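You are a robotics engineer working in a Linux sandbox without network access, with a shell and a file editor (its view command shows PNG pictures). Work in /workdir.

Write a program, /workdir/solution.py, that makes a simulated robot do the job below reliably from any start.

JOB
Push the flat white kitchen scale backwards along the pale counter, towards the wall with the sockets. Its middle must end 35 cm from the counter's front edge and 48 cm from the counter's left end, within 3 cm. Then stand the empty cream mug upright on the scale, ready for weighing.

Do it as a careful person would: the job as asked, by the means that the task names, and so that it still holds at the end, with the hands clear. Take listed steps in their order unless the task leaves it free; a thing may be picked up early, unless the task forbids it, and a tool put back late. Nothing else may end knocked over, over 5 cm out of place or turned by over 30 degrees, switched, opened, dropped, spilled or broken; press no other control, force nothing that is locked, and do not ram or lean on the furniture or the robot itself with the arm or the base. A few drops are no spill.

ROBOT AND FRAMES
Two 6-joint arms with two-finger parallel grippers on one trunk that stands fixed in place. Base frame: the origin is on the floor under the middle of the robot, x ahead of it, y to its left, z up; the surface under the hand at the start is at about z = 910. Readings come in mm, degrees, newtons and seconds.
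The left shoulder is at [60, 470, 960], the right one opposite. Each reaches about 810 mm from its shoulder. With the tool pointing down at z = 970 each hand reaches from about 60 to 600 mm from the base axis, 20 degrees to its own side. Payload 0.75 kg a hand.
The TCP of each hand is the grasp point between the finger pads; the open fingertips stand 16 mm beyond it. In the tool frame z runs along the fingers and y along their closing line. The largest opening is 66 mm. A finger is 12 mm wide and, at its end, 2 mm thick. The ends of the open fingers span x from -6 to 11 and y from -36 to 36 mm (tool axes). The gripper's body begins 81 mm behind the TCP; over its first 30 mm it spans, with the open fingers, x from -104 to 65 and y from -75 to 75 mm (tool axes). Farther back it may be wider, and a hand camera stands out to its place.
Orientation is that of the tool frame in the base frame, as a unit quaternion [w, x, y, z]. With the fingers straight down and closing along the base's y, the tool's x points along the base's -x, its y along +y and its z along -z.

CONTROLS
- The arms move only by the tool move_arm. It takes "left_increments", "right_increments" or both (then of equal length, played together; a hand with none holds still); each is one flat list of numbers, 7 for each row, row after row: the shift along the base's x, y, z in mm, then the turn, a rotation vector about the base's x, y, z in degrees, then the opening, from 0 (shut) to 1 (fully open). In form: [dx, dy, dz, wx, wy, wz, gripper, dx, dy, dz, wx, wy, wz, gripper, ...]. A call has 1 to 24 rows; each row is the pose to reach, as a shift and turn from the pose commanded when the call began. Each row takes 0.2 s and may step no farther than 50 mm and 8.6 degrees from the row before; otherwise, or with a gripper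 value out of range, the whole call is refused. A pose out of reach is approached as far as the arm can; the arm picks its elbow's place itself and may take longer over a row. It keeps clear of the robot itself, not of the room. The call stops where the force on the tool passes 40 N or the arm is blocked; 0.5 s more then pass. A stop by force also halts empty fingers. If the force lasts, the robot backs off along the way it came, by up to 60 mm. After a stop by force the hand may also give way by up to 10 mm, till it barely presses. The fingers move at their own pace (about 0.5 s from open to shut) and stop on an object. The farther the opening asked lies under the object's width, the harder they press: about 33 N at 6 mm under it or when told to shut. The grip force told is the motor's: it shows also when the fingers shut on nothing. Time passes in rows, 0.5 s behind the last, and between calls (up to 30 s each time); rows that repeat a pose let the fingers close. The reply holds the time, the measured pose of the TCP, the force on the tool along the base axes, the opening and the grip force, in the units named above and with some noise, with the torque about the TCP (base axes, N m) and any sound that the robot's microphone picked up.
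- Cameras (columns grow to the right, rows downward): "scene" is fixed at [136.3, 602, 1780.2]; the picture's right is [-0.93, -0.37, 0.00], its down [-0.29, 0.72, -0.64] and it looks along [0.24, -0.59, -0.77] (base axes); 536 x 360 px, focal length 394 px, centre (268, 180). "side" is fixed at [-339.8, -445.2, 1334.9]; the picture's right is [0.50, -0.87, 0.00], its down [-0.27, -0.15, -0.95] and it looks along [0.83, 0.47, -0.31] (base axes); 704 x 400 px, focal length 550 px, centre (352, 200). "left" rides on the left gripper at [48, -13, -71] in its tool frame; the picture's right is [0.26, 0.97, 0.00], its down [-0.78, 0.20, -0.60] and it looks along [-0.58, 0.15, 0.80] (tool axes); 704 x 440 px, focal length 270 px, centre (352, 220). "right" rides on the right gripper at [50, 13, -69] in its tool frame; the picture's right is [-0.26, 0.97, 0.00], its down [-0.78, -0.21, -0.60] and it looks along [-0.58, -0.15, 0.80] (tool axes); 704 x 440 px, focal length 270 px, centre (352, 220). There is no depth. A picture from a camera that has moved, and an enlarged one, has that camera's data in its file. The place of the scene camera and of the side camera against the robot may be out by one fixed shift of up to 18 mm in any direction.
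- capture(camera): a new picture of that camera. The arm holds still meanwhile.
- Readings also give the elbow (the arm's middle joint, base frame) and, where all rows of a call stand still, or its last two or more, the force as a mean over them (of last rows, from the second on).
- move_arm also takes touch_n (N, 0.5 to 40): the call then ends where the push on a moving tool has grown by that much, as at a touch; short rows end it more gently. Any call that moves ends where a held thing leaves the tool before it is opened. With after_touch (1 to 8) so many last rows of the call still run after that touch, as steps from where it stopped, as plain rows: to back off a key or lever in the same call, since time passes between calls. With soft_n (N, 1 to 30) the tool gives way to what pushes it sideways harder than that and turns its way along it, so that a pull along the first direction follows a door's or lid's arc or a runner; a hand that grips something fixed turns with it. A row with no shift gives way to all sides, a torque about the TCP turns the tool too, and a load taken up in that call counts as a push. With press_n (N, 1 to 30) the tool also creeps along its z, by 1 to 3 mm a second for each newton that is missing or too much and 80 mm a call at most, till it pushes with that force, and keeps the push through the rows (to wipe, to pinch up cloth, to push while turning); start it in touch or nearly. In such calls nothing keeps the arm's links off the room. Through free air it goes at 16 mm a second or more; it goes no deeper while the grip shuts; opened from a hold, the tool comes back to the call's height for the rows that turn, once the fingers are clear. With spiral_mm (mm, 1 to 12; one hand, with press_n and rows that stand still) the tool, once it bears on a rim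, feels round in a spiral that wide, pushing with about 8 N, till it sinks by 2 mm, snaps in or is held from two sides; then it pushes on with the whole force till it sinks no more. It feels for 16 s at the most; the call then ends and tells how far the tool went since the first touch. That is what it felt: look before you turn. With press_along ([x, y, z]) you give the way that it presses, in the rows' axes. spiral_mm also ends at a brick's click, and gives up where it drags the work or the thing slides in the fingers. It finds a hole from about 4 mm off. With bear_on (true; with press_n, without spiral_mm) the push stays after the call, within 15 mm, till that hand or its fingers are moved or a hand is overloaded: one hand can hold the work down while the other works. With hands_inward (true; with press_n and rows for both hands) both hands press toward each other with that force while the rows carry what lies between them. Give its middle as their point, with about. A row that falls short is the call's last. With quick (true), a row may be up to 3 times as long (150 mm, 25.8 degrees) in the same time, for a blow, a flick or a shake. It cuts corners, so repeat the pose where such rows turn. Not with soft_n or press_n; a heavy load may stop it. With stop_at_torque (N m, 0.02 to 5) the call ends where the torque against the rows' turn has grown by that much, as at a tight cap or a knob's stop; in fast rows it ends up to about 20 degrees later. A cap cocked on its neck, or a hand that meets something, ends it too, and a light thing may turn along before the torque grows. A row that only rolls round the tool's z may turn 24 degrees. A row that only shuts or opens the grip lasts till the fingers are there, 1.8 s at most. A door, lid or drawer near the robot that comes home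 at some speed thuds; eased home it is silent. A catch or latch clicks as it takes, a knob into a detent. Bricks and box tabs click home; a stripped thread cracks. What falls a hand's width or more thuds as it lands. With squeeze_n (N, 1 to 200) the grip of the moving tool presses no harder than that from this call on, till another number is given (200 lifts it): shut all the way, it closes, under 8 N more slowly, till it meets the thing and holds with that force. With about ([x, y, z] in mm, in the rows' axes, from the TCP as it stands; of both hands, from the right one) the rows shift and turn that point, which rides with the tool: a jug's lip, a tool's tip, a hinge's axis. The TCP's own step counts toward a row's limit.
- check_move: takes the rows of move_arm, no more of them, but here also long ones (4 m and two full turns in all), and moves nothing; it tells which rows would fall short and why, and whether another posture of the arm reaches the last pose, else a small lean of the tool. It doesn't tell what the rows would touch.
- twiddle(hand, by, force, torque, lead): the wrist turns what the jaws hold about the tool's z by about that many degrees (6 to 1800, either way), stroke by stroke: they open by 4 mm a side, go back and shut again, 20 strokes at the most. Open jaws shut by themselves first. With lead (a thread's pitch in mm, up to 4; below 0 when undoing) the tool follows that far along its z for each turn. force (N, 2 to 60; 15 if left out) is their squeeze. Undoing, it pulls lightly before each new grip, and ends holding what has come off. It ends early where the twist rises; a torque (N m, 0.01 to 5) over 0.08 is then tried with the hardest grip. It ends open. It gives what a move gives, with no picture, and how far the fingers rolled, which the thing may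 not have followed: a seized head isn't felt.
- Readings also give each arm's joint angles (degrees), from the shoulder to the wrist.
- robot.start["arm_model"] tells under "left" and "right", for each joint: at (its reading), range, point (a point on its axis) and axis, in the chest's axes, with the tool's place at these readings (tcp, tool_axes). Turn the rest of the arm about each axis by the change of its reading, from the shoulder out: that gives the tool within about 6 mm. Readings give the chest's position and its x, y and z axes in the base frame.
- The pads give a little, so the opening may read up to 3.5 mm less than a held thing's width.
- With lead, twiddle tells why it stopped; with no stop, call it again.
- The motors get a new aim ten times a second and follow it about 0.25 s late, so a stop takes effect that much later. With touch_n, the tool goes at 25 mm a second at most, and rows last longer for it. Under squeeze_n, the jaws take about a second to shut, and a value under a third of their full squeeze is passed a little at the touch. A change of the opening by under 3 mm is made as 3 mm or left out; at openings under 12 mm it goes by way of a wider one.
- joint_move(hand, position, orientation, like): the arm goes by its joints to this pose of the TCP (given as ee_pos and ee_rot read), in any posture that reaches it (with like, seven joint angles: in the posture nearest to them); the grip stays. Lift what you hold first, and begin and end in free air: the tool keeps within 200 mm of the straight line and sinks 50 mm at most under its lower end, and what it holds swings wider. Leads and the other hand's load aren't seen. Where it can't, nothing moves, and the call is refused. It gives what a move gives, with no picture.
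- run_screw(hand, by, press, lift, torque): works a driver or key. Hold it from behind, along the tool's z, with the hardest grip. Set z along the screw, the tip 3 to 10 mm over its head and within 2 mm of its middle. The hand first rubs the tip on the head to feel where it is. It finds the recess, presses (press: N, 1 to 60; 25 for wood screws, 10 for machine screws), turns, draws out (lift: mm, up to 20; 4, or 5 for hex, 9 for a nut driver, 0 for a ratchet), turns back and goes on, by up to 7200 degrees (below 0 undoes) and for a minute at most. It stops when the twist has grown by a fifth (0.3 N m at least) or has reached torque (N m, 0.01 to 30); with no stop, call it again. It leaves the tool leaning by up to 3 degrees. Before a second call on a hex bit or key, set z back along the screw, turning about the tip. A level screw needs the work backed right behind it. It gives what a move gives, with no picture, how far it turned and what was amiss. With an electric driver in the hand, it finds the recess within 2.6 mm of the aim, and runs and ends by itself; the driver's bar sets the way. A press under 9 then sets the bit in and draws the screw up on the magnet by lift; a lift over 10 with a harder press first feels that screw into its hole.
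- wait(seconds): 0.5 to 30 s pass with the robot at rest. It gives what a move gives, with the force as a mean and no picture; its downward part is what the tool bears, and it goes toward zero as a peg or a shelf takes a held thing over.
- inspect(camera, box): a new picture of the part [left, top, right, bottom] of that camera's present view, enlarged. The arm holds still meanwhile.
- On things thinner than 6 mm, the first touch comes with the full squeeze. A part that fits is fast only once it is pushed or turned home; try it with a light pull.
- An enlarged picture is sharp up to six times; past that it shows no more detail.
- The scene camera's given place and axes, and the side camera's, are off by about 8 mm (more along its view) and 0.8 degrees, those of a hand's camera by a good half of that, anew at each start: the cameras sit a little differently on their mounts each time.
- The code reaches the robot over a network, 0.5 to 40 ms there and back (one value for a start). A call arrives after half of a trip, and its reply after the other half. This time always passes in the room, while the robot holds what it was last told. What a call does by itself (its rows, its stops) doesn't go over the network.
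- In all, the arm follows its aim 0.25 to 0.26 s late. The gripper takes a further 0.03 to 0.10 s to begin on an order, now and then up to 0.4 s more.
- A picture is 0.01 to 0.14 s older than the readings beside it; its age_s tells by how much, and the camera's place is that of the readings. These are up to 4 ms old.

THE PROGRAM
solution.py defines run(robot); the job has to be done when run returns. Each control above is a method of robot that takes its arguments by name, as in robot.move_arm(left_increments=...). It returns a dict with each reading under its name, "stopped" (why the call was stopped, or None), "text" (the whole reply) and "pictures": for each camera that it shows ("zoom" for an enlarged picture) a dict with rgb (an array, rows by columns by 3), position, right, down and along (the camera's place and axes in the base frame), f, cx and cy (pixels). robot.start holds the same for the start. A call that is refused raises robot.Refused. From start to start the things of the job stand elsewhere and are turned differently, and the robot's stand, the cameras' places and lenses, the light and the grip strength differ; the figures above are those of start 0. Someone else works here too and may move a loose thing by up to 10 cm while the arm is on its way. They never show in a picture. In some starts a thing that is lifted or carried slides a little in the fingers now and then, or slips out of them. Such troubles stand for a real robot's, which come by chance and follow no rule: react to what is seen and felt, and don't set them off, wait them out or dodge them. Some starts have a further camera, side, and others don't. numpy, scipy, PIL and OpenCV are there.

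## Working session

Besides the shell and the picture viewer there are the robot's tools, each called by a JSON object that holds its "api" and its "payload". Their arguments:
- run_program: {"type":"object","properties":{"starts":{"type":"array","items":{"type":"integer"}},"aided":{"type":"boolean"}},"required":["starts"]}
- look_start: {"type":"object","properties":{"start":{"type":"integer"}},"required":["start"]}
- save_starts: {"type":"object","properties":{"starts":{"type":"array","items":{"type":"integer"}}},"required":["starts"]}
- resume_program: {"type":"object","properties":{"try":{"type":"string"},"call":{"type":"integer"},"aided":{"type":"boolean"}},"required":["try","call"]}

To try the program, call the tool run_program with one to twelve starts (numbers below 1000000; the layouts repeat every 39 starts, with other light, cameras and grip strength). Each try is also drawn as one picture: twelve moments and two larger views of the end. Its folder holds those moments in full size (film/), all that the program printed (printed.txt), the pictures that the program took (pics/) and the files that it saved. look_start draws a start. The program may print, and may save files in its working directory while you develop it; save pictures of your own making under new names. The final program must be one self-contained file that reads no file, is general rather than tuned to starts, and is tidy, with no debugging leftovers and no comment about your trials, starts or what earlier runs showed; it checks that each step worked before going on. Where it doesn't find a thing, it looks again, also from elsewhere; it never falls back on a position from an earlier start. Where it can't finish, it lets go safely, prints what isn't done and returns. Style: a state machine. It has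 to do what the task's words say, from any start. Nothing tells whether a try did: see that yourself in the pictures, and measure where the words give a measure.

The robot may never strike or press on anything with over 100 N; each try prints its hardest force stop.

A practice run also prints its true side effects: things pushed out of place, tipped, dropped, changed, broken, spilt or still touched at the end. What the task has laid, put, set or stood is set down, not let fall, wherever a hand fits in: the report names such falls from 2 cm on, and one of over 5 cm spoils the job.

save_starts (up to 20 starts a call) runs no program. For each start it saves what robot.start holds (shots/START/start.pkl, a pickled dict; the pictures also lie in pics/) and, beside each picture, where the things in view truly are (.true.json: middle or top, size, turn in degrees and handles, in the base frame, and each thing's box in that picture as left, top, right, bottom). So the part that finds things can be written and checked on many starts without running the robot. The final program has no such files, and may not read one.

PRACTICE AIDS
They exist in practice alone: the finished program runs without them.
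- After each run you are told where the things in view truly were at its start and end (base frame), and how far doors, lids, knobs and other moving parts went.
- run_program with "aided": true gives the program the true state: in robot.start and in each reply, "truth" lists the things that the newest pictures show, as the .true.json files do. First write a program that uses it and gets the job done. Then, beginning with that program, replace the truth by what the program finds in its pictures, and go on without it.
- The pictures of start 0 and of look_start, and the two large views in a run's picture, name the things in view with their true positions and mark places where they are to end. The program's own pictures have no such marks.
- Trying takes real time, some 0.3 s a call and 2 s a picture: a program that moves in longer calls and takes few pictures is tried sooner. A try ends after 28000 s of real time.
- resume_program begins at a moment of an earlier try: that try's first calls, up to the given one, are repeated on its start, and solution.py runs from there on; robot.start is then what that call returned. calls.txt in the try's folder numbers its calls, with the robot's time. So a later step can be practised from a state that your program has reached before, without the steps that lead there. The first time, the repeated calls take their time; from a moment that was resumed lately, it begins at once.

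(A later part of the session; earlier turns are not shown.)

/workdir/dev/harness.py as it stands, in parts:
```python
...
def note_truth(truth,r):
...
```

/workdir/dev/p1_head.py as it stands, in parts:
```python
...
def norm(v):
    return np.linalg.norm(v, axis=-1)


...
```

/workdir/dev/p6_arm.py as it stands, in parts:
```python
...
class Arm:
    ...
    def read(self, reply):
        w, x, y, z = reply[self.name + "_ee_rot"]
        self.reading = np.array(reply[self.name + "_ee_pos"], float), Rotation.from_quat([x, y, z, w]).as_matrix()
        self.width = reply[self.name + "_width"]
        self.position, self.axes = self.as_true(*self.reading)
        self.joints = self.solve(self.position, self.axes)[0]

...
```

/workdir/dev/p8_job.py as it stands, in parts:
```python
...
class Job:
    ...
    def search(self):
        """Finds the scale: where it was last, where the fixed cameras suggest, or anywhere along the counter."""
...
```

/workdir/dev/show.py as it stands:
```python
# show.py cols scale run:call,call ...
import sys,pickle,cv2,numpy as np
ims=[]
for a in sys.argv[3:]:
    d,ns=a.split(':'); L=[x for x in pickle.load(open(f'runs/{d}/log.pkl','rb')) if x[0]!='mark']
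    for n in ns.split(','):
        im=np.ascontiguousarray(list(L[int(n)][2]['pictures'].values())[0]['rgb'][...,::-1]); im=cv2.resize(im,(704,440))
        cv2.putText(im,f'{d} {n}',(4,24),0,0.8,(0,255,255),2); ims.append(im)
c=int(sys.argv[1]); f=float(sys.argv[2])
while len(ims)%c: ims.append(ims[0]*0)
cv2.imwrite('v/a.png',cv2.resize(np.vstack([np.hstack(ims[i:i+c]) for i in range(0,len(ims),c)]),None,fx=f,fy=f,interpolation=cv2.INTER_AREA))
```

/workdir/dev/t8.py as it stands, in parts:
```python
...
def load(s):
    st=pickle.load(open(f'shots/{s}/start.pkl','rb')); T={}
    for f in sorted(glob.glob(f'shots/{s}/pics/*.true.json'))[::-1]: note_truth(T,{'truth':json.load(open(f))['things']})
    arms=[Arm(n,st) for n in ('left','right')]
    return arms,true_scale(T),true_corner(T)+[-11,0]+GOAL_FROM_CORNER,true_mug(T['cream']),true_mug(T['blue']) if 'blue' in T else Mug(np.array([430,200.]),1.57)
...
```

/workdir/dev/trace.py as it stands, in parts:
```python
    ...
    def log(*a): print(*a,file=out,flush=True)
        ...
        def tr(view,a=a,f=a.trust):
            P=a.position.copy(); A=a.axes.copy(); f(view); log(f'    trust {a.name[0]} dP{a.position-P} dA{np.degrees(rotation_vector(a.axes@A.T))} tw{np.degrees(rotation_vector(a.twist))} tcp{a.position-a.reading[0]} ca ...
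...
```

{"api": "run_program", "payload": {"starts": [2,3,7,13,14,19], "aided": true}}

```text
start 2: the program ran to its end; ended at 380 s after 241 calls; force stops 3, the hardest at 40 N; side effects: none; picture: runs/010_start2/film.png
truly, at the start (base frame, mm): kitchen scale middle [416.0, -60.0, 919.0], turned -90.0 degrees; tea counter worktop top [579.0, -400.0, 910.0], turned -90.0 degrees; mug middle [431.0, 131.0, 957.0], turned -21.0 degrees; kitchen scale tare button middle [330.0, -115.0, 929.0], slid to -0.0 (shut 0.0, open 2.0); mug middle [481.0, 268.0, 957.0], turned 90.0 degrees; kettle switch middle [573.0, 133.0, 948.0], turned to 0.0 degrees (shut 0.0, open 14.0); teaspoon middle [370.0, -450.0, 917.0], turned 90.0 degrees; kettle lid middle [671.0, 185.0, 1125.0], turned to -0.0 degrees (shut 0.0, open 82.0); top tea counter drawer middle [516.0, 38.0, 787.0], slid to 0.0 (shut 0.0, open 475.0); kettle middle [670.0, 157.0, 1024.0], turned -90.0 degrees; kettle base middle [670.0, 188.0, 921.0], turned -90.0 degrees
truly, at the end (base frame, mm): kitchen scale middle [627.0, -140.0, 919.0], turned -85.0 degrees; tea counter worktop top [579.0, -400.0, 910.0], turned -90.0 degrees; mug middle [652.0, -144.0, 975.0], turned -6.0 degrees; teaspoon middle [370.0, -450.0, 917.0], turned 90.0 degrees; dial middle [380.0, -620.0, 958.0], turned to 0.0 degrees (shut 0.0, open 355.0); kitchen timer middle [380.0, -620.0, 927.0], turned -90.0 degrees; electric cooking pot heat dial middle [553.0, -460.0, 962.0], turned to 210.0 degrees (shut 210.0, open 0.0); mug middle [481.0, 268.0, 957.0], turned 90.0 degrees; electric cooking pot lid middle [683.0, -460.0, 1125.0], turned -90.0 degrees; electric cooking pot middle [683.0,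 -460.0, 1005.0], turned -90.0 degrees; kitchen scale tare button middle [545.0, -202.0, 929.0], slid to -0.0 (shut 0.0, open 2.0)
truly, parts that move: kitchen scale tare button slides from 0 (shut) to 2 (open) mm: -0 at the start, -0 to -0 on the way, -0 at the end; kettle switch turns from 0 (shut) to 14 (open) degrees: 0 at the start, 0 to 0 on the way, 0 at the end; kettle lid turns from 0 (shut) to 82 (open) degrees: -0 at the start, -0 to -0 on the way, -0 at the end; top tea counter drawer slides from 0 (shut) to 475 (open) mm: 0 at the start, 0 to 0 on the way, 0 at the end; dial turns from 0 (shut) to 355 (open) degrees: 0 at the start, 0 to 0 on the way, 0 at the end; electric cooking pot heat dial turns from 210 (shut) to 0 (open) degrees: 210 at the start, 210 to 210 on the way, 210 at the end; second tea counter drawer slides from 0 (shut) to 475 (open) mm: 0 at the start, 0 to 0 on the way, 0 at the end
shove: the scale isn't before the fingers
carry: the right hand was stopped on its way
Done.

start 3: the program ran to its end; ended at 314 s after 142 calls; force stops 0; side effects: none; picture: runs/010_start3/film.png
truly, at the start (base frame, mm): kitchen scale middle [398.0, -190.0, 919.0], turned -90.0 degrees; tea counter worktop top [579.0, -400.0, 910.0], turned -90.0 degrees; mug middle [320.0, 24.0, 957.0], turned -24.0 degrees; teaspoon middle [370.0, -450.0, 917.0], turned 90.0 degrees; kitchen scale tare button middle [312.0, -245.0, 929.0], slid to -0.0 (shut 0.0, open 2.0); electric cooking pot heat dial middle [553.0, -460.0, 962.0], turned to 210.0 degrees (shut 210.0, open 0.0); mug middle [430.0, 233.0, 957.0], turned 90.0 degrees; dial middle [380.0, -620.0, 958.0], turned to 0.0 degrees (shut 0.0, open 355.0); electric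 cooking pot lid middle [683.0, -460.0, 1125.0], turned -90.0 degrees; kitchen timer middle [380.0, -620.0, 927.0], turned -90.0 degrees; electric cooking pot middle [683.0, -460.0, 1005.0], turned -90.0 degrees; kettle lid middle [671.0, 185.0, 1125.0], turned to -0.0 degrees (shut 0.0, open 82.0); kettle switch middle [573.0, 133.0, 948.0], turned to 0.0 degrees (shut 0.0, open 14.0); kettle middle [670.0, 157.0, 1024.0], turned -90.0 degrees; kettle base middle [670.0, 188.0, 921.0], turned -90.0 degrees
truly, at the end (base frame, mm): kitchen scale middle [434.0, -149.0, 919.0], turned -90.0 degrees; tea counter worktop top [579.0, -400.0, 910.0], turned -90.0 degrees; mug middle [320.0, 24.0, 957.0], turned -24.0 degrees; teaspoon middle [370.0, -450.0, 917.0], turned 90.0 degrees; dial middle [380.0, -620.0, 958.0], turned to 0.0 degrees (shut 0.0, open 355.0); kitchen timer middle [380.0, -620.0, 927.0], turned -90.0 degrees; electric cooking pot heat dial middle [553.0, -460.0, 962.0], turned to 210.0 degrees (shut 210.0, open 0.0); mug middle [430.0, 233.0, 957.0], turned 90.0 degrees; kitchen scale tare button middle [349.0, -204.0, 929.0], slid to -0.0 (shut 0.0, open 2.0); electric cooking pot lid middle [683.0, -460.0, 1125.0], turned -90.0 degrees; electric cooking pot middle [683.0, -460.0, 1005.0], turned -90.0 degrees
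truly, parts that move: kitchen scale tare button slides from 0 (shut) to 2 (open) mm: -0 at the start, -0 to -0 on the way, -0 at the end; electric cooking pot heat dial turns from 210 (shut) to 0 (open) degrees: 210 at the start, 210 to 210 on the way, 210 at the end; dial turns from 0 (shut) to 355 (open) degrees: 0 at the start, 0 to 0 on the way, 0 at the end; kettle lid turns from 0 (shut) to 82 (open) degrees: -0 at the start, -0 to -0 on the way, -0 at the end; kettle switch turns from 0 (shut) to 14 (open) degrees: 0 at the start, 0 to 0 on the way, 0 at the end; top tea counter drawer slides from 0 (shut) to 475 (open) mm: 0 at the start, 0 to 0 on the way, 0 at the end; second tea counter drawer slides from 0 (shut) to 475 (open) mm: 0 at the start, 0 to 0 on the way, 0 at the end
push: the scale isn't before the fingers
push: the scale isn't before the fingers
push: the scale isn't before the fingers
push: the scale isn't before the fingers
push: the scale isn't before the fingers
push: the scale isn't before the fingers
push: the scale isn't before the fingers
push: the scale isn't before the fingers
push: the scale isn't before the fingers
push: the scale isn't before the fingers
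push: the scale isn't before the fingers
Not done: the scale is 192 mm from its place; the mug isn't on the scale

start 7: the program ran to its end; ended at 259 s after 117 calls; force stops 0; side effects: none; picture: runs/010_start7/film.png
truly, at the start (base frame, mm): kitchen scale middle [425.0, -230.0, 919.0], turned -90.0 degrees; tea counter worktop top [579.0, -400.0, 910.0], turned -90.0 degrees; mug middle [337.0, 61.0, 957.0], turned -69.0 degrees; kitchen scale tare button middle [339.0, -285.0, 929.0], slid to -0.0 (shut 0.0, open 2.0); teaspoon middle [370.0, -450.0, 917.0], turned 90.0 degrees; electric cooking pot heat dial middle [553.0, -460.0, 962.0], turned to 210.0 degrees (shut 210.0, open 0.0); mug middle [356.0, 268.0, 957.0], turned 90.0 degrees; dial middle [380.0, -620.0, 958.0], turned to 0.0 degrees (shut 0.0, open 355.0); electric cooking pot lid middle [683.0, -460.0, 1125.0], turned -90.0 degrees; kitchen timer middle [380.0, -620.0, 927.0], turned -90.0 degrees; electric cooking pot middle [683.0, -460.0, 1005.0], turned -90.0 degrees; kettle lid middle [671.0, 185.0, 1125.0], turned to -0.0 degrees (shut 0.0, open 82.0); kettle switch middle [573.0, 133.0, 948.0], turned to 0.0 degrees (shut 0.0, open 14.0); kettle middle [670.0, 157.0, 1024.0], turned -90.0 degrees; kettle base middle [670.0, 188.0, 921.0], turned -90.0 degrees
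truly, at the end (base frame, mm): kitchen scale middle [425.0, -230.0, 919.0], turned -90.0 degrees; tea counter worktop top [579.0, -400.0, 910.0], turned -90.0 degrees; mug middle [337.0, 61.0, 957.0], turned -69.0 degrees; teaspoon middle [370.0, -450.0, 917.0], turned 90.0 degrees; dial middle [380.0, -620.0, 958.0], turned to 0.0 degrees (shut 0.0, open 355.0); kitchen timer middle [380.0, -620.0, 927.0], turned -90.0 degrees; mug middle [356.0, 268.0, 957.0], turned 90.0 degrees; kitchen scale tare button middle [339.0, -285.0, 929.0], slid to -0.0 (shut 0.0, open 2.0); electric cooking pot heat dial middle [553.0, -460.0, 962.0], turned to 210.0 degrees (shut 210.0, open 0.0); electric cooking pot lid middle [683.0, -460.0, 1125.0], turned -90.0 degrees; electric cooking pot middle [683.0, -460.0, 1005.0], turned -90.0 degrees
truly, parts that move: kitchen scale tare button slides from 0 (shut) to 2 (open) mm: -0 at the start, -0 to -0 on the way, -0 at the end; electric cooking pot heat dial turns from 210 (shut) to 0 (open) degrees: 210 at the start, 210 to 210 on the way, 210 at the end; dial turns from 0 (shut) to 355 (open) degrees: 0 at the start, 0 to 0 on the way, 0 at the end; kettle lid turns from 0 (shut) to 82 (open) degrees: -0 at the start, -0 to -0 on the way, -0 at the end; kettle switch turns from 0 (shut) to 14 (open) degrees: 0 at the start, 0 to 0 on the way, 0 at the end; top tea counter drawer slides from 0 (shut) to 475 (open) mm: 0 at the start, 0 to 0 on the way, 0 at the end; second tea counter drawer slides from 0 (shut) to 475 (open) mm: 0 at the start, 0 to 0 on the way, 0 at the end
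push: the scale isn't before the fingers
push: the scale isn't before the fingers
push: the scale isn't before the fingers
push: the scale isn't before the fingers
push: the scale isn't before the fingers
push: the scale isn't before the fingers
push: the scale isn't before the fingers
push: the scale isn't before the fingers
push: the scale isn't where it was
push: the scale isn't before the fingers
push: the scale isn't where it was
Not done: the scale is 226 mm from its place; the mug isn't on the scale

start 13: the program ran to its end; ended at 332 s after 211 calls; force stops 0; side effects: none; picture: runs/010_start13/film.png
truly, at the start (base frame, mm): kitchen scale middle [439.0, -67.0, 919.0], turned -90.0 degrees; tea counter worktop top [579.0, -400.0, 910.0], turned -90.0 degrees; mug middle [438.0, 90.0, 957.0], turned -165.0 degrees; kitchen scale tare button middle [353.0, -122.0, 929.0], slid to -0.0 (shut 0.0, open 2.0); teaspoon middle [370.0, -450.0, 917.0], turned 90.0 degrees; mug middle [521.0, 268.0, 957.0], turned 90.0 degrees; kettle switch middle [573.0, 133.0, 948.0], turned to 0.0 degrees (shut 0.0, open 14.0); top tea counter drawer middle [516.0, 38.0, 787.0], slid to 0.0 (shut 0.0, open 475.0); kettle lid middle [671.0, 185.0, 1125.0], turned to -0.0 degrees (shut 0.0, open 82.0); electric cooking pot heat dial middle [553.0, -460.0, 962.0], turned to 210.0 degrees (shut 210.0, open 0.0); kettle middle [670.0, 157.0, 1024.0], turned -90.0 degrees; kettle base middle [670.0, 188.0, 921.0], turned -90.0 degrees
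truly, at the end (base frame, mm): kitchen scale middle [626.0, -125.0, 919.0], turned -91.0 degrees; tea counter worktop top [579.0, -400.0, 910.0], turned -90.0 degrees; mug middle [612.0, -132.0, 975.0], turned -170.0 degrees; teaspoon middle [370.0, -450.0, 917.0], turned 90.0 degrees; dial middle [380.0, -620.0, 958.0], turned to 0.0 degrees (shut 0.0, open 355.0); kitchen timer middle [380.0, -620.0, 927.0], turned -90.0 degrees; electric cooking pot heat dial middle [553.0, -460.0, 962.0], turned to 210.0 degrees (shut 210.0, open 0.0); mug middle [521.0, 268.0, 957.0], turned 90.0 degrees; electric cooking pot lid middle [683.0, -460.0, 1125.0], turned -90.0 degrees; electric cooking pot middle [683.0, -460.0, 1005.0], turned -90.0 degrees
truly, parts that move: kitchen scale tare button slides from 0 (shut) to 2 (open) mm: -0 at the start, -0 to -0 on the way, -0 at the end; kettle switch turns from 0 (shut) to 14 (open) degrees: 0 at the start, 0 to 0 on the way, 0 at the end; top tea counter drawer slides from 0 (shut) to 475 (open) mm: 0 at the start, 0 to 0 on the way, 0 at the end; kettle lid turns from 0 (shut) to 82 (open) degrees: -0 at the start, -0 to -0 on the way, -0 at the end; electric cooking pot heat dial turns from 210 (shut) to 0 (open) degrees: 210 at the start, 210 to 210 on the way, 210 at the end; dial turns from 0 (shut) to 355 (open) degrees: 0 at the start, 0 to 0 on the way, 0 at the end; second tea counter drawer slides from 0 (shut) to 475 (open) mm: 0 at the start, 0 to 0 on the way, 0 at the end
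Done.

start 14: the program ran to its end; ended at 243 s after 119 calls; force stops 0; side effects: none; picture: runs/010_start14/film.png
truly, at the start (base frame, mm): kitchen scale middle [366.0, 29.0, 919.0], turned -90.0 degrees; tea counter worktop top [579.0, -200.0, 910.0], turned -90.0 degrees; mug middle [343.0, 203.0, 957.0], turned -180.0 degrees; kitchen scale tare button middle [280.0, -26.0, 929.0], slid to -0.0 (shut 0.0, open 2.0); teaspoon middle [370.0, -250.0, 917.0], turned 90.0 degrees; mug middle [430.0, 370.0, 957.0], turned 90.0 degrees; kettle switch middle [573.0, 333.0, 948.0], turned to 0.0 degrees (shut 0.0, open 14.0); electric cooking pot heat dial middle [553.0, -260.0, 962.0], turned to 210.0 degrees (shut 210.0, open 0.0); dial middle [380.0, -420.0, 958.0], turned to 0.0 degrees (shut 0.0, open 355.0); top tea counter drawer middle [516.0, 238.0, 787.0], slid to 0.0 (shut 0.0, open 475.0); kitchen timer middle [380.0, -420.0, 927.0], turned -90.0 degrees; kettle lid middle [671.0, 385.0, 1125.0], turned to -0.0 degrees (shut 0.0, open 82.0); kettle middle [670.0, 357.0, 1024.0], turned -90.0 degrees; electric cooking pot lid middle [683.0, -260.0, 1125.0], turned -90.0 degrees
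truly, at the end (base frame, mm): kitchen scale middle [366.0, 29.0, 919.0], turned -90.0 degrees; tea counter worktop top [579.0, -200.0, 910.0], turned -90.0 degrees; mug middle [343.0, 203.0, 957.0], turned -180.0 degrees; dial middle [380.0, -420.0, 958.0], turned to 0.0 degrees (shut 0.0, open 355.0); kitchen timer middle [380.0, -420.0, 927.0], turned -90.0 degrees; mug middle [430.0, 370.0, 957.0], turned 90.0 degrees; teaspoon middle [370.0, -250.0, 917.0], turned 90.0 degrees; induction plate heat dial middle [429.0, -760.0, 947.0], turned to 210.0 degrees (shut 210.0, open 0.0); kettle switch middle [573.0, 333.0, 948.0], turned to 0.0 degrees (shut 0.0, open 14.0); electric cooking pot heat dial middle [553.0, -260.0, 962.0], turned to 210.0 degrees (shut 210.0, open 0.0); kettle lid middle [671.0, 385.0, 1125.0], turned to -0.0 degrees (shut 0.0, open 82.0); induction plate middle [605.0, -680.0, 942.0], turned -90.0 degrees; kettle middle [670.0, 357.0, 1024.0], turned -90.0 degrees
truly, parts that move: kitchen scale tare button slides from 0 (shut) to 2 (open) mm: -0 at the start, -0 to -0 on the way, -0 at the end; kettle switch turns from 0 (shut) to 14 (open) degrees: 0 at the start, 0 to 0 on the way, 0 at the end; electric cooking pot heat dial turns from 210 (shut) to 0 (open) degrees: 210 at the start, 210 to 210 on the way, 210 at the end; dial turns from 0 (shut) to 355 (open) degrees: 0 at the start, 0 to 0 on the way, 0 at the end; top tea counter drawer slides from 0 (shut) to 475 (open) mm: 0 at the start, 0 to 0 on the way, 0 at the end; kettle lid turns from 0 (shut) to 82 (open) degrees: -0 at the start, -0 to -0 on the way, -0 at the end; induction plate heat dial turns from 210 (shut) to 0 (open) degrees: 210 at the start, 210 to 210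 on the way, 210 at the end; second tea counter drawer slides from 0 (shut) to 475 (open) mm: 0 at the start, 0 to 0 on the way, 0 at the end
push: the scale isn't before the fingers
push: the scale isn't before the fingers
push: the scale isn't before the fingers
push: the scale isn't before the fingers
push: the scale isn't before the fingers
push: the scale isn't before the fingers
push: the scale isn't before the fingers
push: the scale isn't before the fingers
push: the scale isn't before the fingers
push: the scale isn't before the fingers
push: the scale isn't before the fingers
Not done: the scale is 263 mm from its place; the mug isn't on the scale

start 19: the program ran to its end; ended at 425 s after 227 calls; force stops 1, the hardest at 40 N; side effects: none; picture: runs/010_start19/film.png
truly, at the start (base frame, mm): kitchen scale middle [417.0, -313.0, 919.0], turned -90.0 degrees; tea counter worktop top [579.0, -450.0, 910.0], turned -90.0 degrees; mug middle [359.0, -10.0, 957.0], turned 12.0 degrees; kitchen scale tare button middle [331.0, -368.0, 929.0], slid to -0.0 (shut 0.0, open 2.0); teaspoon middle [370.0, -500.0, 917.0], turned 90.0 degrees; electric cooking pot heat dial middle [553.0, -510.0, 962.0], turned to 210.0 degrees (shut 210.0, open 0.0); dial middle [380.0, -670.0, 958.0], turned to 0.0 degrees (shut 0.0, open 355.0); electric cooking pot lid middle [683.0, -510.0, 1125.0], turned -90.0 degrees; kitchen timer middle [380.0, -670.0, 927.0], turned -90.0 degrees; electric cooking pot middle [683.0, -510.0, 1005.0], turned -90.0 degrees; mug middle [430.0, 140.0, 957.0], turned 90.0 degrees
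truly, at the end (base frame, mm): kitchen scale middle [626.0, -173.0, 919.0], turned -83.0 degrees; tea counter worktop top [579.0, -450.0, 910.0], turned -90.0 degrees; mug middle [661.0, -178.0, 975.0], turned 3.0 degrees; teaspoon middle [370.0, -500.0, 917.0], turned 90.0 degrees; dial middle [380.0, -670.0, 958.0], turned to 0.0 degrees (shut 0.0, open 355.0); kitchen timer middle [380.0, -670.0, 927.0], turned -90.0 degrees; electric cooking pot heat dial middle [553.0, -510.0, 962.0], turned to 210.0 degrees (shut 210.0, open 0.0); electric cooking pot lid middle [683.0, -510.0, 1125.0], turned -90.0 degrees; mug middle [430.0, 140.0, 957.0], turned 90.0 degrees; kitchen scale tare button middle [547.0, -237.0, 929.0], slid to -0.0 (shut 0.0, open 2.0); electric cooking pot middle [683.0, -510.0, 1005.0], turned -90.0 degrees
truly, parts that move: kitchen scale tare button slides from 0 (shut) to 2 (open) mm: -0 at the start, -0 to -0 on the way, -0 at the end; electric cooking pot heat dial turns from 210 (shut) to 0 (open) degrees: 210 at the start, 210 to 210 on the way, 210 at the end; dial turns from 0 (shut) to 355 (open) degrees: 0 at the start, 0 to 0 on the way, 0 at the end; kettle switch turns from 0 (shut) to 14 (open) degrees: 0 at the start, 0 to 0 on the way, 0 at the end; top tea counter drawer slides from 0 (shut) to 475 (open) mm: 0 at the start, 0 to 0 on the way, 0 at the end; kettle lid turns from 0 (shut) to 82 (open) degrees: -0 at the start, -0 to -0 on the way, -0 at the end; left tea counter cupboard door turns from 0 (shut) to 94 (open) degrees: 0 at the start, 0 to 0 on the way, 0 at the end; second tea counter drawer slides from 0 (shut) to 475 (open) mm: 0 at the start, 0 to 0 on the way, 0 at the end
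survey: the counter's corner isn't to be made out
survey: the counter's corner isn't to be made out
survey: the counter's corner isn't to be made out
survey: the counter's corner isn't to be made out
survey: the counter's corner isn't to be made out
Done.
```

```bash
cd /workdir; for s in 3 7; do grep -v " mv " runs/010_start$s/trace.txt | cut -c1-150 | sed -n 10,24p; echo; done
```

```text
  #11 pic left |TS[ 398. -190.]0 d[0.7 8.8]1.1 TM[302.6  31.7] z910.0 t0 d[4.4 8.8]3
    trust l dP[ 0.  -0.   0.3] dA[-0.9 -0.9  0.1] tw[-3.5  1.   0.4] tcp[ 0. -0.  9.] calTrue
#11 21s FIND_MUG |TS[ 398. -190.]0 d[8.5 1.2]0.4 TM[302.6  31.7] z910.0 t0 d[8.9 4. ]0
#11 21s CHOOSE miss[227.   63.7] others[array([439. , 218.8])] |TS[ 398. -190.]0 d[8.5 1.2]0.4 TM[302.6  31.7] z910.0 t0 d[8.9 4. ]0
#11 21s PUSH right hold30 tilt12 shift[171.7  63.3] |TS[ 398. -190.]0 d[8.5 1.2]0.4 TM[302.6  31.7] z910.0 t0 d[8.9 4. ]0
  #15 pic right |TS[ 398. -190.]0 d[8.5 1.2]0.4 TM[302.6  31.7] z910.0 t0 d[8.9 4. ]0
    trust r dP[0.  0.  0.8] dA[-0.7  0.5  1.9] tw[-0.7  0.5  1.9] tcp[0.  0.  0.8] calTrue
  #17 pic right |TS[ 398. -190.]0 d[-13.    1.2]0.4 TM[302.6  31.7] z910.0 t0 d[8.9 4. ]0
  !! Setback("the scale isn't before the fingers")
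#17 36s RECOVER |TS[ 398. -190.]0 d[-13.    1.2]0.4 TM[302.6  31.7] z910.0 t0 d[8.9 4. ]0
#17 36s SURVEY |TS[ 398. -190.]0 d[-13.    1.2]0.4 TM[302.6  31.7] z910.0 t0 d[8.9 4. ]0
  #21 pic left |TS[ 398. -190.]0 d[-13.    1.2]0.4 TM[302.6  31.7] z910.0 t0 d[8.9 4. ]0
  #23 pic left |TS[ 398. -190.]0 d[2.3 0.6]1.8 TM[302.6  31.7] z910.0 t0 d[4.4 3.3]0
    trust l dP[ 0. -0.  4.] dA[-0.4 -0.2  1.6] tw[-3.9  0.8  1.9] tcp[ 0.  -0.  12.9] calTrue
#23 49s FIND_MUG |TS[ 398. -190.]0 d[ 3.  -5.8]0.2 TM[302.6  31.7] z910.0 t0 d[ 2.9 -3.2]0

    trust l dP[0.  0.  2.2] dA[-0.9 -1.4  1.3] tw[-0.8 -3.5 -1.8] tcp[0.  0.  5.8] calTrue
#11 21s FIND_MUG |TS[ 425. -230.]0 d[ 3.  -4.9]0.1 TM[330.2  78.7] z910.0 t0 d[ 2.3 -2.4]3
#11 21s CHOOSE miss[199.6 103.6] others[array([358. , 248.8])] |TS[ 425. -230.]0 d[ 3.  -4.9]0.1 TM[330.2  78.7] z910.0 t0 d[ 2.3 -2.4]3
#11 21s PUSH right hold36 tilt12 shift[201.1 100.6] |TS[ 425. -230.]0 d[ 3.  -4.9]0.1 TM[330.2  78.7] z910.0 t0 d[ 2.3 -2.4]3
  #15 pic right |TS[ 425. -230.]0 d[ 3.  -4.9]0.1 TM[330.2  78.7] z910.0 t0 d[ 2.3 -2.4]3
    trust r dP[ 0.   0.  -1.1] dA[-1.1  1.1  2.8] tw[-1.1  1.1  2.8] tcp[ 0.   0.  -1.1] calTrue
  #17 pic right |TS[ 425. -230.]0 d[-13.3   3.3]0.1 TM[330.2  78.7] z910.0 t0 d[ 2.3 -2.4]3
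  !! Setback("the scale isn't before the fingers")
#17 34s RECOVER |TS[ 425. -230.]0 d[-13.3   3.3]0.1 TM[330.2  78.7] z910.0 t0 d[ 2.3 -2.4]3
#17 34s SURVEY |TS[ 425. -230.]0 d[-13.3   3.3]0.1 TM[330.2  78.7] z910.0 t0 d[ 2.3 -2.4]3
  #21 pic left |TS[ 425. -230.]0 d[-13.3   3.3]0.1 TM[330.2  78.7] z910.0 t0 d[ 2.3 -2.4]3
    trust l dP[0.  0.  1.3] dA[ 0.   0.6 -1. ] tw[-0.9 -2.9 -2.8] tcp[0.  0.  7.1] calTrue
#21 43s FIND_MUG |TS[ 425. -230.]0 d[ 3.8 -1.6]0.3 TM[330.2  78.7] z910.0 t0 d[3.8 1.8]3
#21 43s CHOOSE miss[199.8 103.4] others[array([359.5, 253.1])] |TS[ 425. -230.]0 d[ 3.8 -1.6]0.3 TM[330.2  78.7] z910.0 t0 d[3.8 1.8]3
#21 43s PUSH right hold36 tilt12 shift[201.  101.1] |TS[ 425. -230.]0 d[ 3.8 -1.6]0.3 TM[330.2  78.7] z910.0 t0 d[3.8 1.8]3
```

```bash
cd /workdir; python3 dev/show.py 3 0.6 010_start3:15,17 010_start7:15,17 010_start14:13,15 2>&1 | tail -1;  grep "pic [rl]" runs/010_start14/trace.txt | cut -c1-60 | head -8
```

```text
IndexError: list index out of range
  #5 pic left |TS[366.  29.]0 TM[362. 203.] z910.0 t0
  #7 pic left |TS[366.  29.]0 d[1.5 1.7]-1.0 TM[362. 203.] z
  #9 pic left |TS[366.  29.]0 d[-2.5 -2.6]0.4 TM[362. 203.] 
  #11 pic left |TS[366.  29.]0 d[-4.4  5.4]0.4 TM[362. 203.]
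  #13 pic left |TS[366.  29.]0 d[-0.7 -3.1]0.7 TM[362. 203.]
  #17 pic left |TS[366.  29.]0 d[-1.6 -4. ]0.5 TM[362. 203.]
  #21 pic left |TS[366.  29.]0 d[-7.6  6.7]0.5 TM[362. 203.]
  #24 pic left |TS[366.  29.]0 d[-7.6  6.7]0.5 TM[362. 203.]
```

```bash
cd /workdir; python3 dev/show.py 3 0.6 010_start3:15,17 010_start7:15,17 010_start14:21,24
```

```text
(no output)
```

View /workdir/v/a.png

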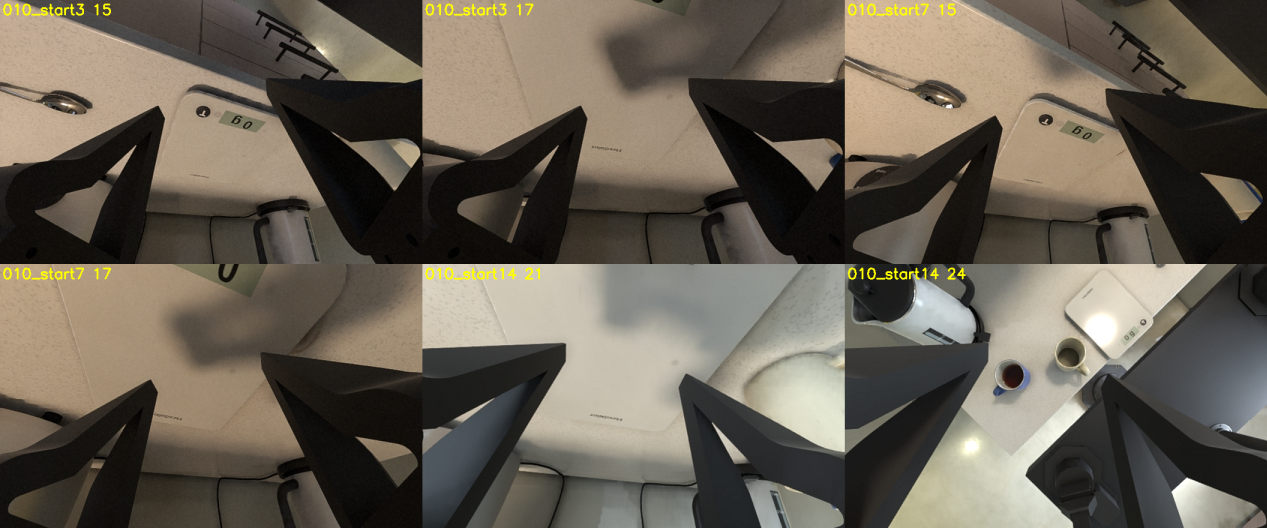

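```bash
cd /workdir; cat > dev/tr.py <<'E'
import sys,re
# tr.py run from to [filter]
L=open(f'runs/{sys.argv[1]}/trace.txt').read().split('\n'); a,b=int(sys.argv[2]),int(sys.argv[3]); mode=sys.argv[4] if len(sys.argv)>4 else 's'
n=0
for l in L:
    m=re.search(r'#(\d+)',l); n=int(m.group(1)) if m else n
    if not a<=n<=b: continue
    l=re.sub(r' +',' ',l).replace('[ ','[').replace(' ]',']').replace('array','')
    if 's' in mode and 'm' not in mode: l=re.sub(r' TM.*','',l)
    if 'm' in mode and 's' not in mode: l=re.sub(r'\|TS.*? TM','TM',l)
    if 'h' in mode and not (l.startswith('#') or '!!' in l or 'STOP' in l) or 'h' in mode and re.search('FIND_MUG|RECOVER|SHOVE',l): continue
    if ' mv ' in l: l=re.sub(r'(\d)\.\d',r'\1',l).replace(' w66','').replace('.]',']').replace('. ',' ')
    print(l[:190])
E
python3 dev/tr.py 010_start2 0 300 sh; python3 dev/tr.py 010_start2 14 60 s
```

```text
#0 0s SEARCH |TS[416. -60.]0
#5 10s SURVEY |TS[416. -60.]0 d[8.1 -6.2]1.9
#11 22s CHOOSE miss[209.3 -66.8] others[([478., 248.])] |TS[416. -60.]0 d[-5.3 -5.7]0.3
#11 22s PUSH left hold-48 tilt30 shift[101.8 -67.4] |TS[416. -60.]0 d[-5.3 -5.7]0.3
 !! Setback("the scale isn't before the fingers")
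#27 46s SURVEY |TS[376. -21.]1 d[34.7 -46.1]-0.7
#39 69s CHOOSE miss[249.5 -107.1] others[([478. , 237.9])] |TS[376. -21.]1 d[-2.1 -8.4]0.5
#39 69s PUSH left hold-60 tilt24 shift[118.1 -110.5] |TS[376. -21.]1 d[-2.1 -8.4]0.5
#70 105s SURVEY |TS[494. -132.]2 d[-5.2 -10.2]-0.5
#74 114s CHOOSE miss[131. -1.4] others[([487. , 239.7])] |TS[494. -132.]2 d[12. -12.2]-1.1
#74 114s PUSH right hold0 tilt12 shift[131. -1.4] |TS[494. -132.]2 d[12. -12.2]-1.1
#98 144s SURVEY |TS[547. -129.]3 d[-2. -4.]-2.1
#102 154s CHOOSE miss[78.4 -5.8] others[([479.5, 240.3])] |TS[547. -129.]3 d[3.3 -10.2]-0.5
#102 154s PUSH right hold0 tilt12 shift[78.3 0.] |TS[547. -129.]3 d[3.3 -10.2]-0.5
#124 182s SURVEY |TS[569. -124.]3 d[-1.2 -4.1]-0.5
#128 192s CHOOSE miss[56. -10.3] others[([481. , 239.2])] |TS[569. -124.]3 d[4.1 -11.]0.4
#128 192s PUSH right hold-30 tilt24 shift[55.1 -13.7] |TS[569. -124.]3 d[4.1 -11.]0.4
#152 224s SURVEY |TS[627. -140.]5 d[-1.8 2.1]-1.6
#156 234s CHOOSE miss[-1.6 7.8] others[([481. , 242.1])] |TS[627. -140.]5 d[1.8 -8.7]-0.6
#156 234s PICK_UP right s1 t42 h72 turn-12 to[628.8 -148.7]1023.0 |TS[627. -140.]5 d[1.8 -8.7]-0.6
#165 252s CARRY |TS[627. -140.]5 d[1.8 -8.7]-0.6
 #170 mv r at[377 152 992] err[-0 66 -23] F[-12 -19 -6] w8 STOP stopped in row 2 (right hand): the force on the tool passed its limit 
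 #171 mv r at[378 146 998] err[0 60 -17] F[-18 -29 -3] w5 STOP stopped in row 3 (right hand): the force on the tool passed its limit 
 #172 mv r at[376 143 1001] err[-1 57 -14] F[-18 -32 -12] w4 STOP stopped in row 3 (right hand): the force on the tool passed its limit 
 !! Setback('the right hand was stopped on its way')
#174 263s SURVEY |TS[627. -140.]5 d[1.8 -8.7]-0.6
#177 273s CHOOSE miss[-2.1 8.3] others[([481. , 242.6])] |TS[627. -140.]5 d[2.4 -8.5]-0.6
#177 273s PICK_UP left s-1 t6 h-90 turn0 to[405. 59.7]1005.0 |TS[627. -140.]5 d[2.4 -8.5]-0.6
#184 295s CARRY |TS[627. -140.]5 d[2.4 -8.5]-0.6
#192 301s SET_DOWN |TS[627. -140.]5 d[2.4 -8.5]-0.6
#199 310s SURVEY |TS[627. -140.]5 d[2.4 -8.5]-0.6
#203 319s CHOOSE miss[-3.1 11.2] others[([479.5, 244.8])] |TS[627. -140.]5 d[0.6 -7.5]-0.4
#203 319s PICK_UP right s1 t36 h66 turn-18 to[627.6 -147.5]1023.0 |TS[627. -140.]5 d[0.6 -7.5]-0.4
#211 335s CARRY |TS[627. -140.]5 d[0.6 -7.5]-0.4
#225 346s SET_DOWN |TS[627. -140.]5 d[0.6 -7.5]-0.4
#232 355s SURVEY |TS[627. -140.]5 d[0.6 -7.5]-0.4
#240 376s CHOOSE miss[-4.5 11.2] others[([478. , 240.3])] |TS[627. -140.]5 d[2.6 -20.8]0.3
#241 380s END |TS[627. -140.]5 d[2.6 -20.8]0.3
 #14 mv l at[313 39 1003] err[-2 0 0] F[0 -2 6] 
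 #15 pic left |TS[416. -60.]0 d[-5.3 -5.7]0.3
 #16 mv l at[324 33 1020] err[3 -0 0] F[-7 12 -4] 
 #17 pic left |TS[416. -60.]0 d[-5.3 -5.7]0.3
 trust l dP[0. 0. -12.9] dA[-1.5 -0.7 3.6] tw[0.2 1.7 1.9] tcp[0. 0. -9.8] calTrue
 #18 mv l at[380 -68 987] err[2 2 -6] F[-11 22 -7] 
 #19 pic left |TS[416. -60.]0 d[-7.3 -10.7]0.3
 #20 mv l at[378 -67 954] err[-2 -0 -3] F[7 -16 -1] 
 #21 mv l at[380 -65 950] err[0 1 0] F[8 -14 4] 
 #22 mv l at[381 -65 943] err[0 0 1] F[-1 -1 6] 
 #23 mv l at[381 -67 943] err[1 -1 9] F[5 -8 14] w65 
 #24 mv l at[381 -67 943] err[0 -0 0] F[1 -5 6] 
 #25 mv l at[379 -68 982] err[-0 -2 4] F[-0 2 -8] 
#25 44s SHOVE |TS[376. -21.]1 d[34.7 -46.1]-0.7
 #26 mv l at[291 32 977] err[1 2 2] F[8 -14 2] 
 #27 pic left |TS[376. -21.]1 d[34.7 -46.1]-0.7
 !! Setback("the scale isn't before the fingers")
#27 46s RECOVER |TS[376. -21.]1 d[34.7 -46.1]-0.7
#27 46s SURVEY |TS[376. -21.]1 d[34.7 -46.1]-0.7
 #31 pic left |TS[376. -21.]1 d[34.7 -46.1]-0.7
 #33 pic left |TS[376. -21.]1 d[-0.7 -6.7]0.0
 trust l dP[0. 0. -1.8] dA[0.8 5.5 -2.4] tw[1.1 7.2 -0.5] tcp[0. 0. -8.9] calTrue
 #35 pic left |TS[376. -21.]1 d[-38.6 -5.7]3.0
 #37 pic left |TS[376. -21.]1 d[-38.6 -5.7]3.0
 trust l dP[0. 0. 8.5] dA[-0.9 -5.3 -1.5] tw[0.3 1.9 -2.] tcp[0. 0. -0.5] calTrue
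#37 65s FIND_MUG |TS[376. -21.]1 d[-2.1 -8.4]0.5
 #39 pic left |TS[376. -21.]1 d[-2.1 -8.4]0.5
#39 69s CHOOSE miss[249.5 -107.1] others[([478. , 237.9])] |TS[376. -21.]1 d[-2.1 -8.4]0.5
#39 69s PUSH left hold-60 tilt24 shift[118.1 -110.5] |TS[376. -21.]1 d[-2.1 -8.4]0.5
 #40 mv l at[260 76 1147] err[-3 3 -4] F[-4 12 -8] 
 #41 pic left |TS[376. -21.]1 d[-2.1 -8.4]0.5
 trust l dP[0. 0. -9.7] dA[-0.5 -1.3 3.3] tw[-0.3 0.6 1.3] tcp[0. 0. -10.2] calTrue
 #42 mv l at[348 -39 1060] err[-0 -2 -3] F[-13 23 -11] 
 #43 mv l at[348 -34 991] err[-0 2 -2] F[12 -22 5] 
 #44 pic left |TS[376. -21.]1 d[2.5 -14.5]0.5
 #45 mv l at[344 -26 958] err[0 0 0] F[11 -20 1] 
 #46 mv l at[344 -26 949] err[-0 0 -0] F[10 -19 1] 
 #47 mv l at[344 -26 942] err[0 0 0] F[3 -2 6] 
 #48 mv l at[345 -27 941] err[1 -0 7] F[3 -7 15] 
 #49 mv l at[345 -27 941] err[0 0 0] F[2 -3 8] w65 
 #50 mv l at[344 -29 980] err[0 -2 2] F[-0 0 -7] 
#50 87s SHOVE |TS[376. -21.]1 d[-2.4 -4.2]0.5
 #51 mv l at[255 78 978] err[-1 2 3] F[7 -13 2] 
 #52 pic left |TS[376. -21.]1 d[-2.4 -4.2]0.5
 #53 mv l at[273 52 948] err[1 -0 1] F[-7 12 -1] 
 #54 mv l at[279 44 934] err[-0 -0 -0] F[-7 12 -1] 
 #55 mv l at[287 36 931] err[-2 1 -2] F[-10 16 -2] 
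 #56 pic left |TS[381. -27.]1 d[-3.3 -11.3]0.5
 #57 mv l at[308 17 931] err[-0 0 -1] F[-10 15 -3] 
 #58 pic left |TS[401. -46.]2 d[-4.9 -9.6]-0.5
 #59 mv l at[327 0 931] err[-0 0 -2] F[-11 17 -3] 
 #60 pic left |TS[419. -63.]2 d[-4.4 -9.9]-0.5
```

```bash
cd /workdir; cat > dev/jump.py <<'E'
exec(open('dev/data.py').read())
for d in sys.argv[1:]:
    L=[x for x in pickle.load(open(f'runs/{d}/log.pkl','rb')) if x[0]!='mark']; T={}; last={}
    for n,(f,k,r) in enumerate(L):
        note_truth(T,r)
        for name in ('kitchen scale','cream','blue'):
            if name not in T: continue
            c=np.array(T[name]['centre'])
            if name in last and norm(c-last[name])>3 and 'left_ee_pos' in r:
                mv=max(norm(np.array(r[a+'_ee_pos'])-prev[a+'_ee_pos']) for a in('left','right'))
                if norm(c-last[name])>mv+8: print(d,n,f,round(r['clock']),name,last[name],c,T[name]['yaw'],'hands',[(np.array(r[a+'_ee_pos'])-c).round() for a in('left','right')],list(r.get('pictures',{})))
            last[name]=c
        if 'left_ee_pos' in r: prev=r
E
python3 dev/jump.py 010_start{2,3,7,13,14,19}; python3 dev/tr.py 010_start2 156 174 m; python3 dev/tr.py 010_start2 75 98 s
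```

```text
010_start2 20 move_arm 38 kitchen scale [416. -60. 919.] [376. -21. 919.] -89.0 hands [array([  2., -46.,  46.]), array([-106., -460.,  215.])] []
010_start2 173 move_arm 261 cream [434. 133. 969.] [437. 147. 957.] 4.0 hands [array([-173.,  331.,  177.]), array([-60.,  -3.,  53.])] []
010_start13 72 move_arm 121 kitchen scale [439. -67. 919.] [ 456. -163.  919.] -91.0 hands [array([-117.,  189.,   34.]), array([-188., -319.,  213.])] []
 #156 pic left TM[413.3 137.8] z910.0 t0 d[0.2 -9.6]0
 trust l dP[0. 0. 1.8] dA[0.4 0.4 0.2] tw[1.8 1.4 -0.8] tcp[-0. 0. -8.8] calTrue
#156 234s FIND_MUG TM[413.3 137.8] z910.0 t0 d[-1.3 -8.2]3
#156 234s CHOOSE miss[-1.6 7.8] others[([481. , 242.1])] TM[413.3 137.8] z910.0 t0 d[-1.3 -8.2]3
#156 234s PICK_UP right s1 t42 h72 turn-12 to[628.8 -148.7]1023.0 TM[413.3 137.8] z910.0 t0 d[-1.3 -8.2]3
 #157 mv l at[264 477 1125] err[-5 -2 -4] F[9 -1 7] 
 #158 mv r at[350 118 1055] err[-15 7 -15] F[-11 -21 -5] 
 #159 pic right TM[413.3 137.8] z910.0 t0 d[-1.3 -8.2]3
 trust r dP[0. 0. -3.3] dA[1.9 0.4 0.] tw[-0.3 0.6 0.8] tcp[0. -0. -5.2] calTrue
 #160 mv r at[373 146 1039] err[0 -0 -1] F[-11 -23 -6] 
 #161 pic right TM[413.3 137.8] z910.0 t0 d[-4.4 -1.4]3
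 trust r dP[0. 0. -1.] dA[0.4 -0.1 0.] tw[0.1 0.5 0.8] tcp[0. 0. -6.2] calTrue
 #162 mv r at[375 155 994] err[-0 -0 -4] F[-1 -6 2] 
 #163 mv r at[377 156 1017] err[0 0 18] F[-12 -18 -7] 
 #164 mv r at[375 155 991] err[-0 -0 -7] F[-11 -21 -7] 
#165 252s CARRY TM[409.3 137.8] z909.0 t3 d[0.1 -0.2]3
 #166 mv r at[377 155 1001] err[1 -0 -14] F[-9 -16 -3] w8 
 #167 mv r at[375 156 993] err[-0 1 -21] F[12 22 -1] w8 
 #168 mv r at[376 154 1011] err[0 -1 -3] F[7 15 -13] w8 
 #169 pic right TM[411.3 136.8] z927.0 t3 d[-1.9 0.8]3
 #170 mv r at[377 152 992] err[-0 66 -23] F[-12 -19 -6] w8 STOP stopped in row 2 (right hand): the force on the tool passed its limit 
 #171 mv r at[378 146 998] err[0 60 -17] F[-18 -29 -3] w5 STOP stopped in row 3 (right hand): the force on the tool passed its limit 
 #172 mv r at[376 143 1001] err[-1 57 -14] F[-18 -32 -12] w4 STOP stopped in row 3 (right hand): the force on the tool passed its limit 
 !! Setback('the right hand was stopped on its way')
#172 259s RECOVER TM[415.4 137.] z911.0 t13 d[-6.1 0.6]-6
#174 263s SURVEY TM[418. 145.7] z910.0 t0 d[-8.7 -8.1]-22
 #75 mv l at[264 478 1126] err[-5 -1 -3] F[8 1 5] 
 #76 mv r at[382 -148 1059] err[-5 5 -4] F[-10 -13 -6] 
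 #77 mv r at[387 -154 1042] err[-0 -0 -1] F[0 2 6] 
 #78 pic right |TS[494. -132.]2 d[12. -12.2]-1.1
 trust r dP[0. -0. 0.1] dA[-1.4 0.5 -0.3] tw[-1.4 0.5 -0.3] tcp[0. -0. 0.1] calTrue
 #79 mv r at[350 -135 976] err[-0 0 0] F[1 1 7] 
 #80 pic right |TS[494. -132.]2 d[0.3 -1.]-1.1
 #81 mv r at[351 -136 939] err[0 -1 0] F[1 3 6] 
 #82 mv r at[350 -135 930] err[-0 0 -0] F[3 1 6] 
 #83 mv r at[351 -135 929] err[0 0 6] F[4 6 19] 
 #84 mv r at[351 -135 929] err[-0 0 14] F[-0 2 28] 
 #85 mv r at[350 -135 929] err[-0 -0 0] F[-2 -4 6] 
 #86 mv r at[352 -133 960] err[1 1 0] F[-1 0 -8] 
#86 133s SHOVE |TS[494. -132.]2 d[0.4 -1.2]-1.1
 #87 mv r at[337 -135 975] err[-1 0 -0] F[10 14 -0] 
 #88 pic right |TS[494. -132.]2 d[0.4 -1.2]-1.1
 #89 mv r at[350 -136 948] err[-0 -1 0] F[0 2 6] 
 #90 mv r at[363 -133 936] err[0 0 0] F[-9 -10 -0] 
 #91 mv r at[375 -134 933] err[-0 0 -0] F[-13 -12 -2] 
 #92 pic right |TS[494. -132.]2 d[-2.2 -0.4]-1.1
 #93 mv r at[398 -131 933] err[-4 2 -0] F[-16 -10 1] 
 #94 pic right |TS[516. -128.]2 d[-2.1 -4.6]-1.1
 #95 mv r at[429 -134 933] err[-0 0 -0] F[-17 -10 -0] 
 #96 pic right |TS[547. -129.]3 d[-2. -4.]-2.1
 #97 mv r at[425 -136 953] err[5 -1 -2] F[1 -0 -7] 
 #98 mv r at[399 -137 981] err[0 -1 -0] F[14 14 1] 
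#98 144s SURVEY |TS[547. -129.]3 d[-2. -4.]-2.1
```

```bash
cd /workdir; python3 dev/show.py 3 0.6 010_start2:162,169,175,93,95,121 2>&1 | tail -1
```

```text
IndexError: list index out of range
```

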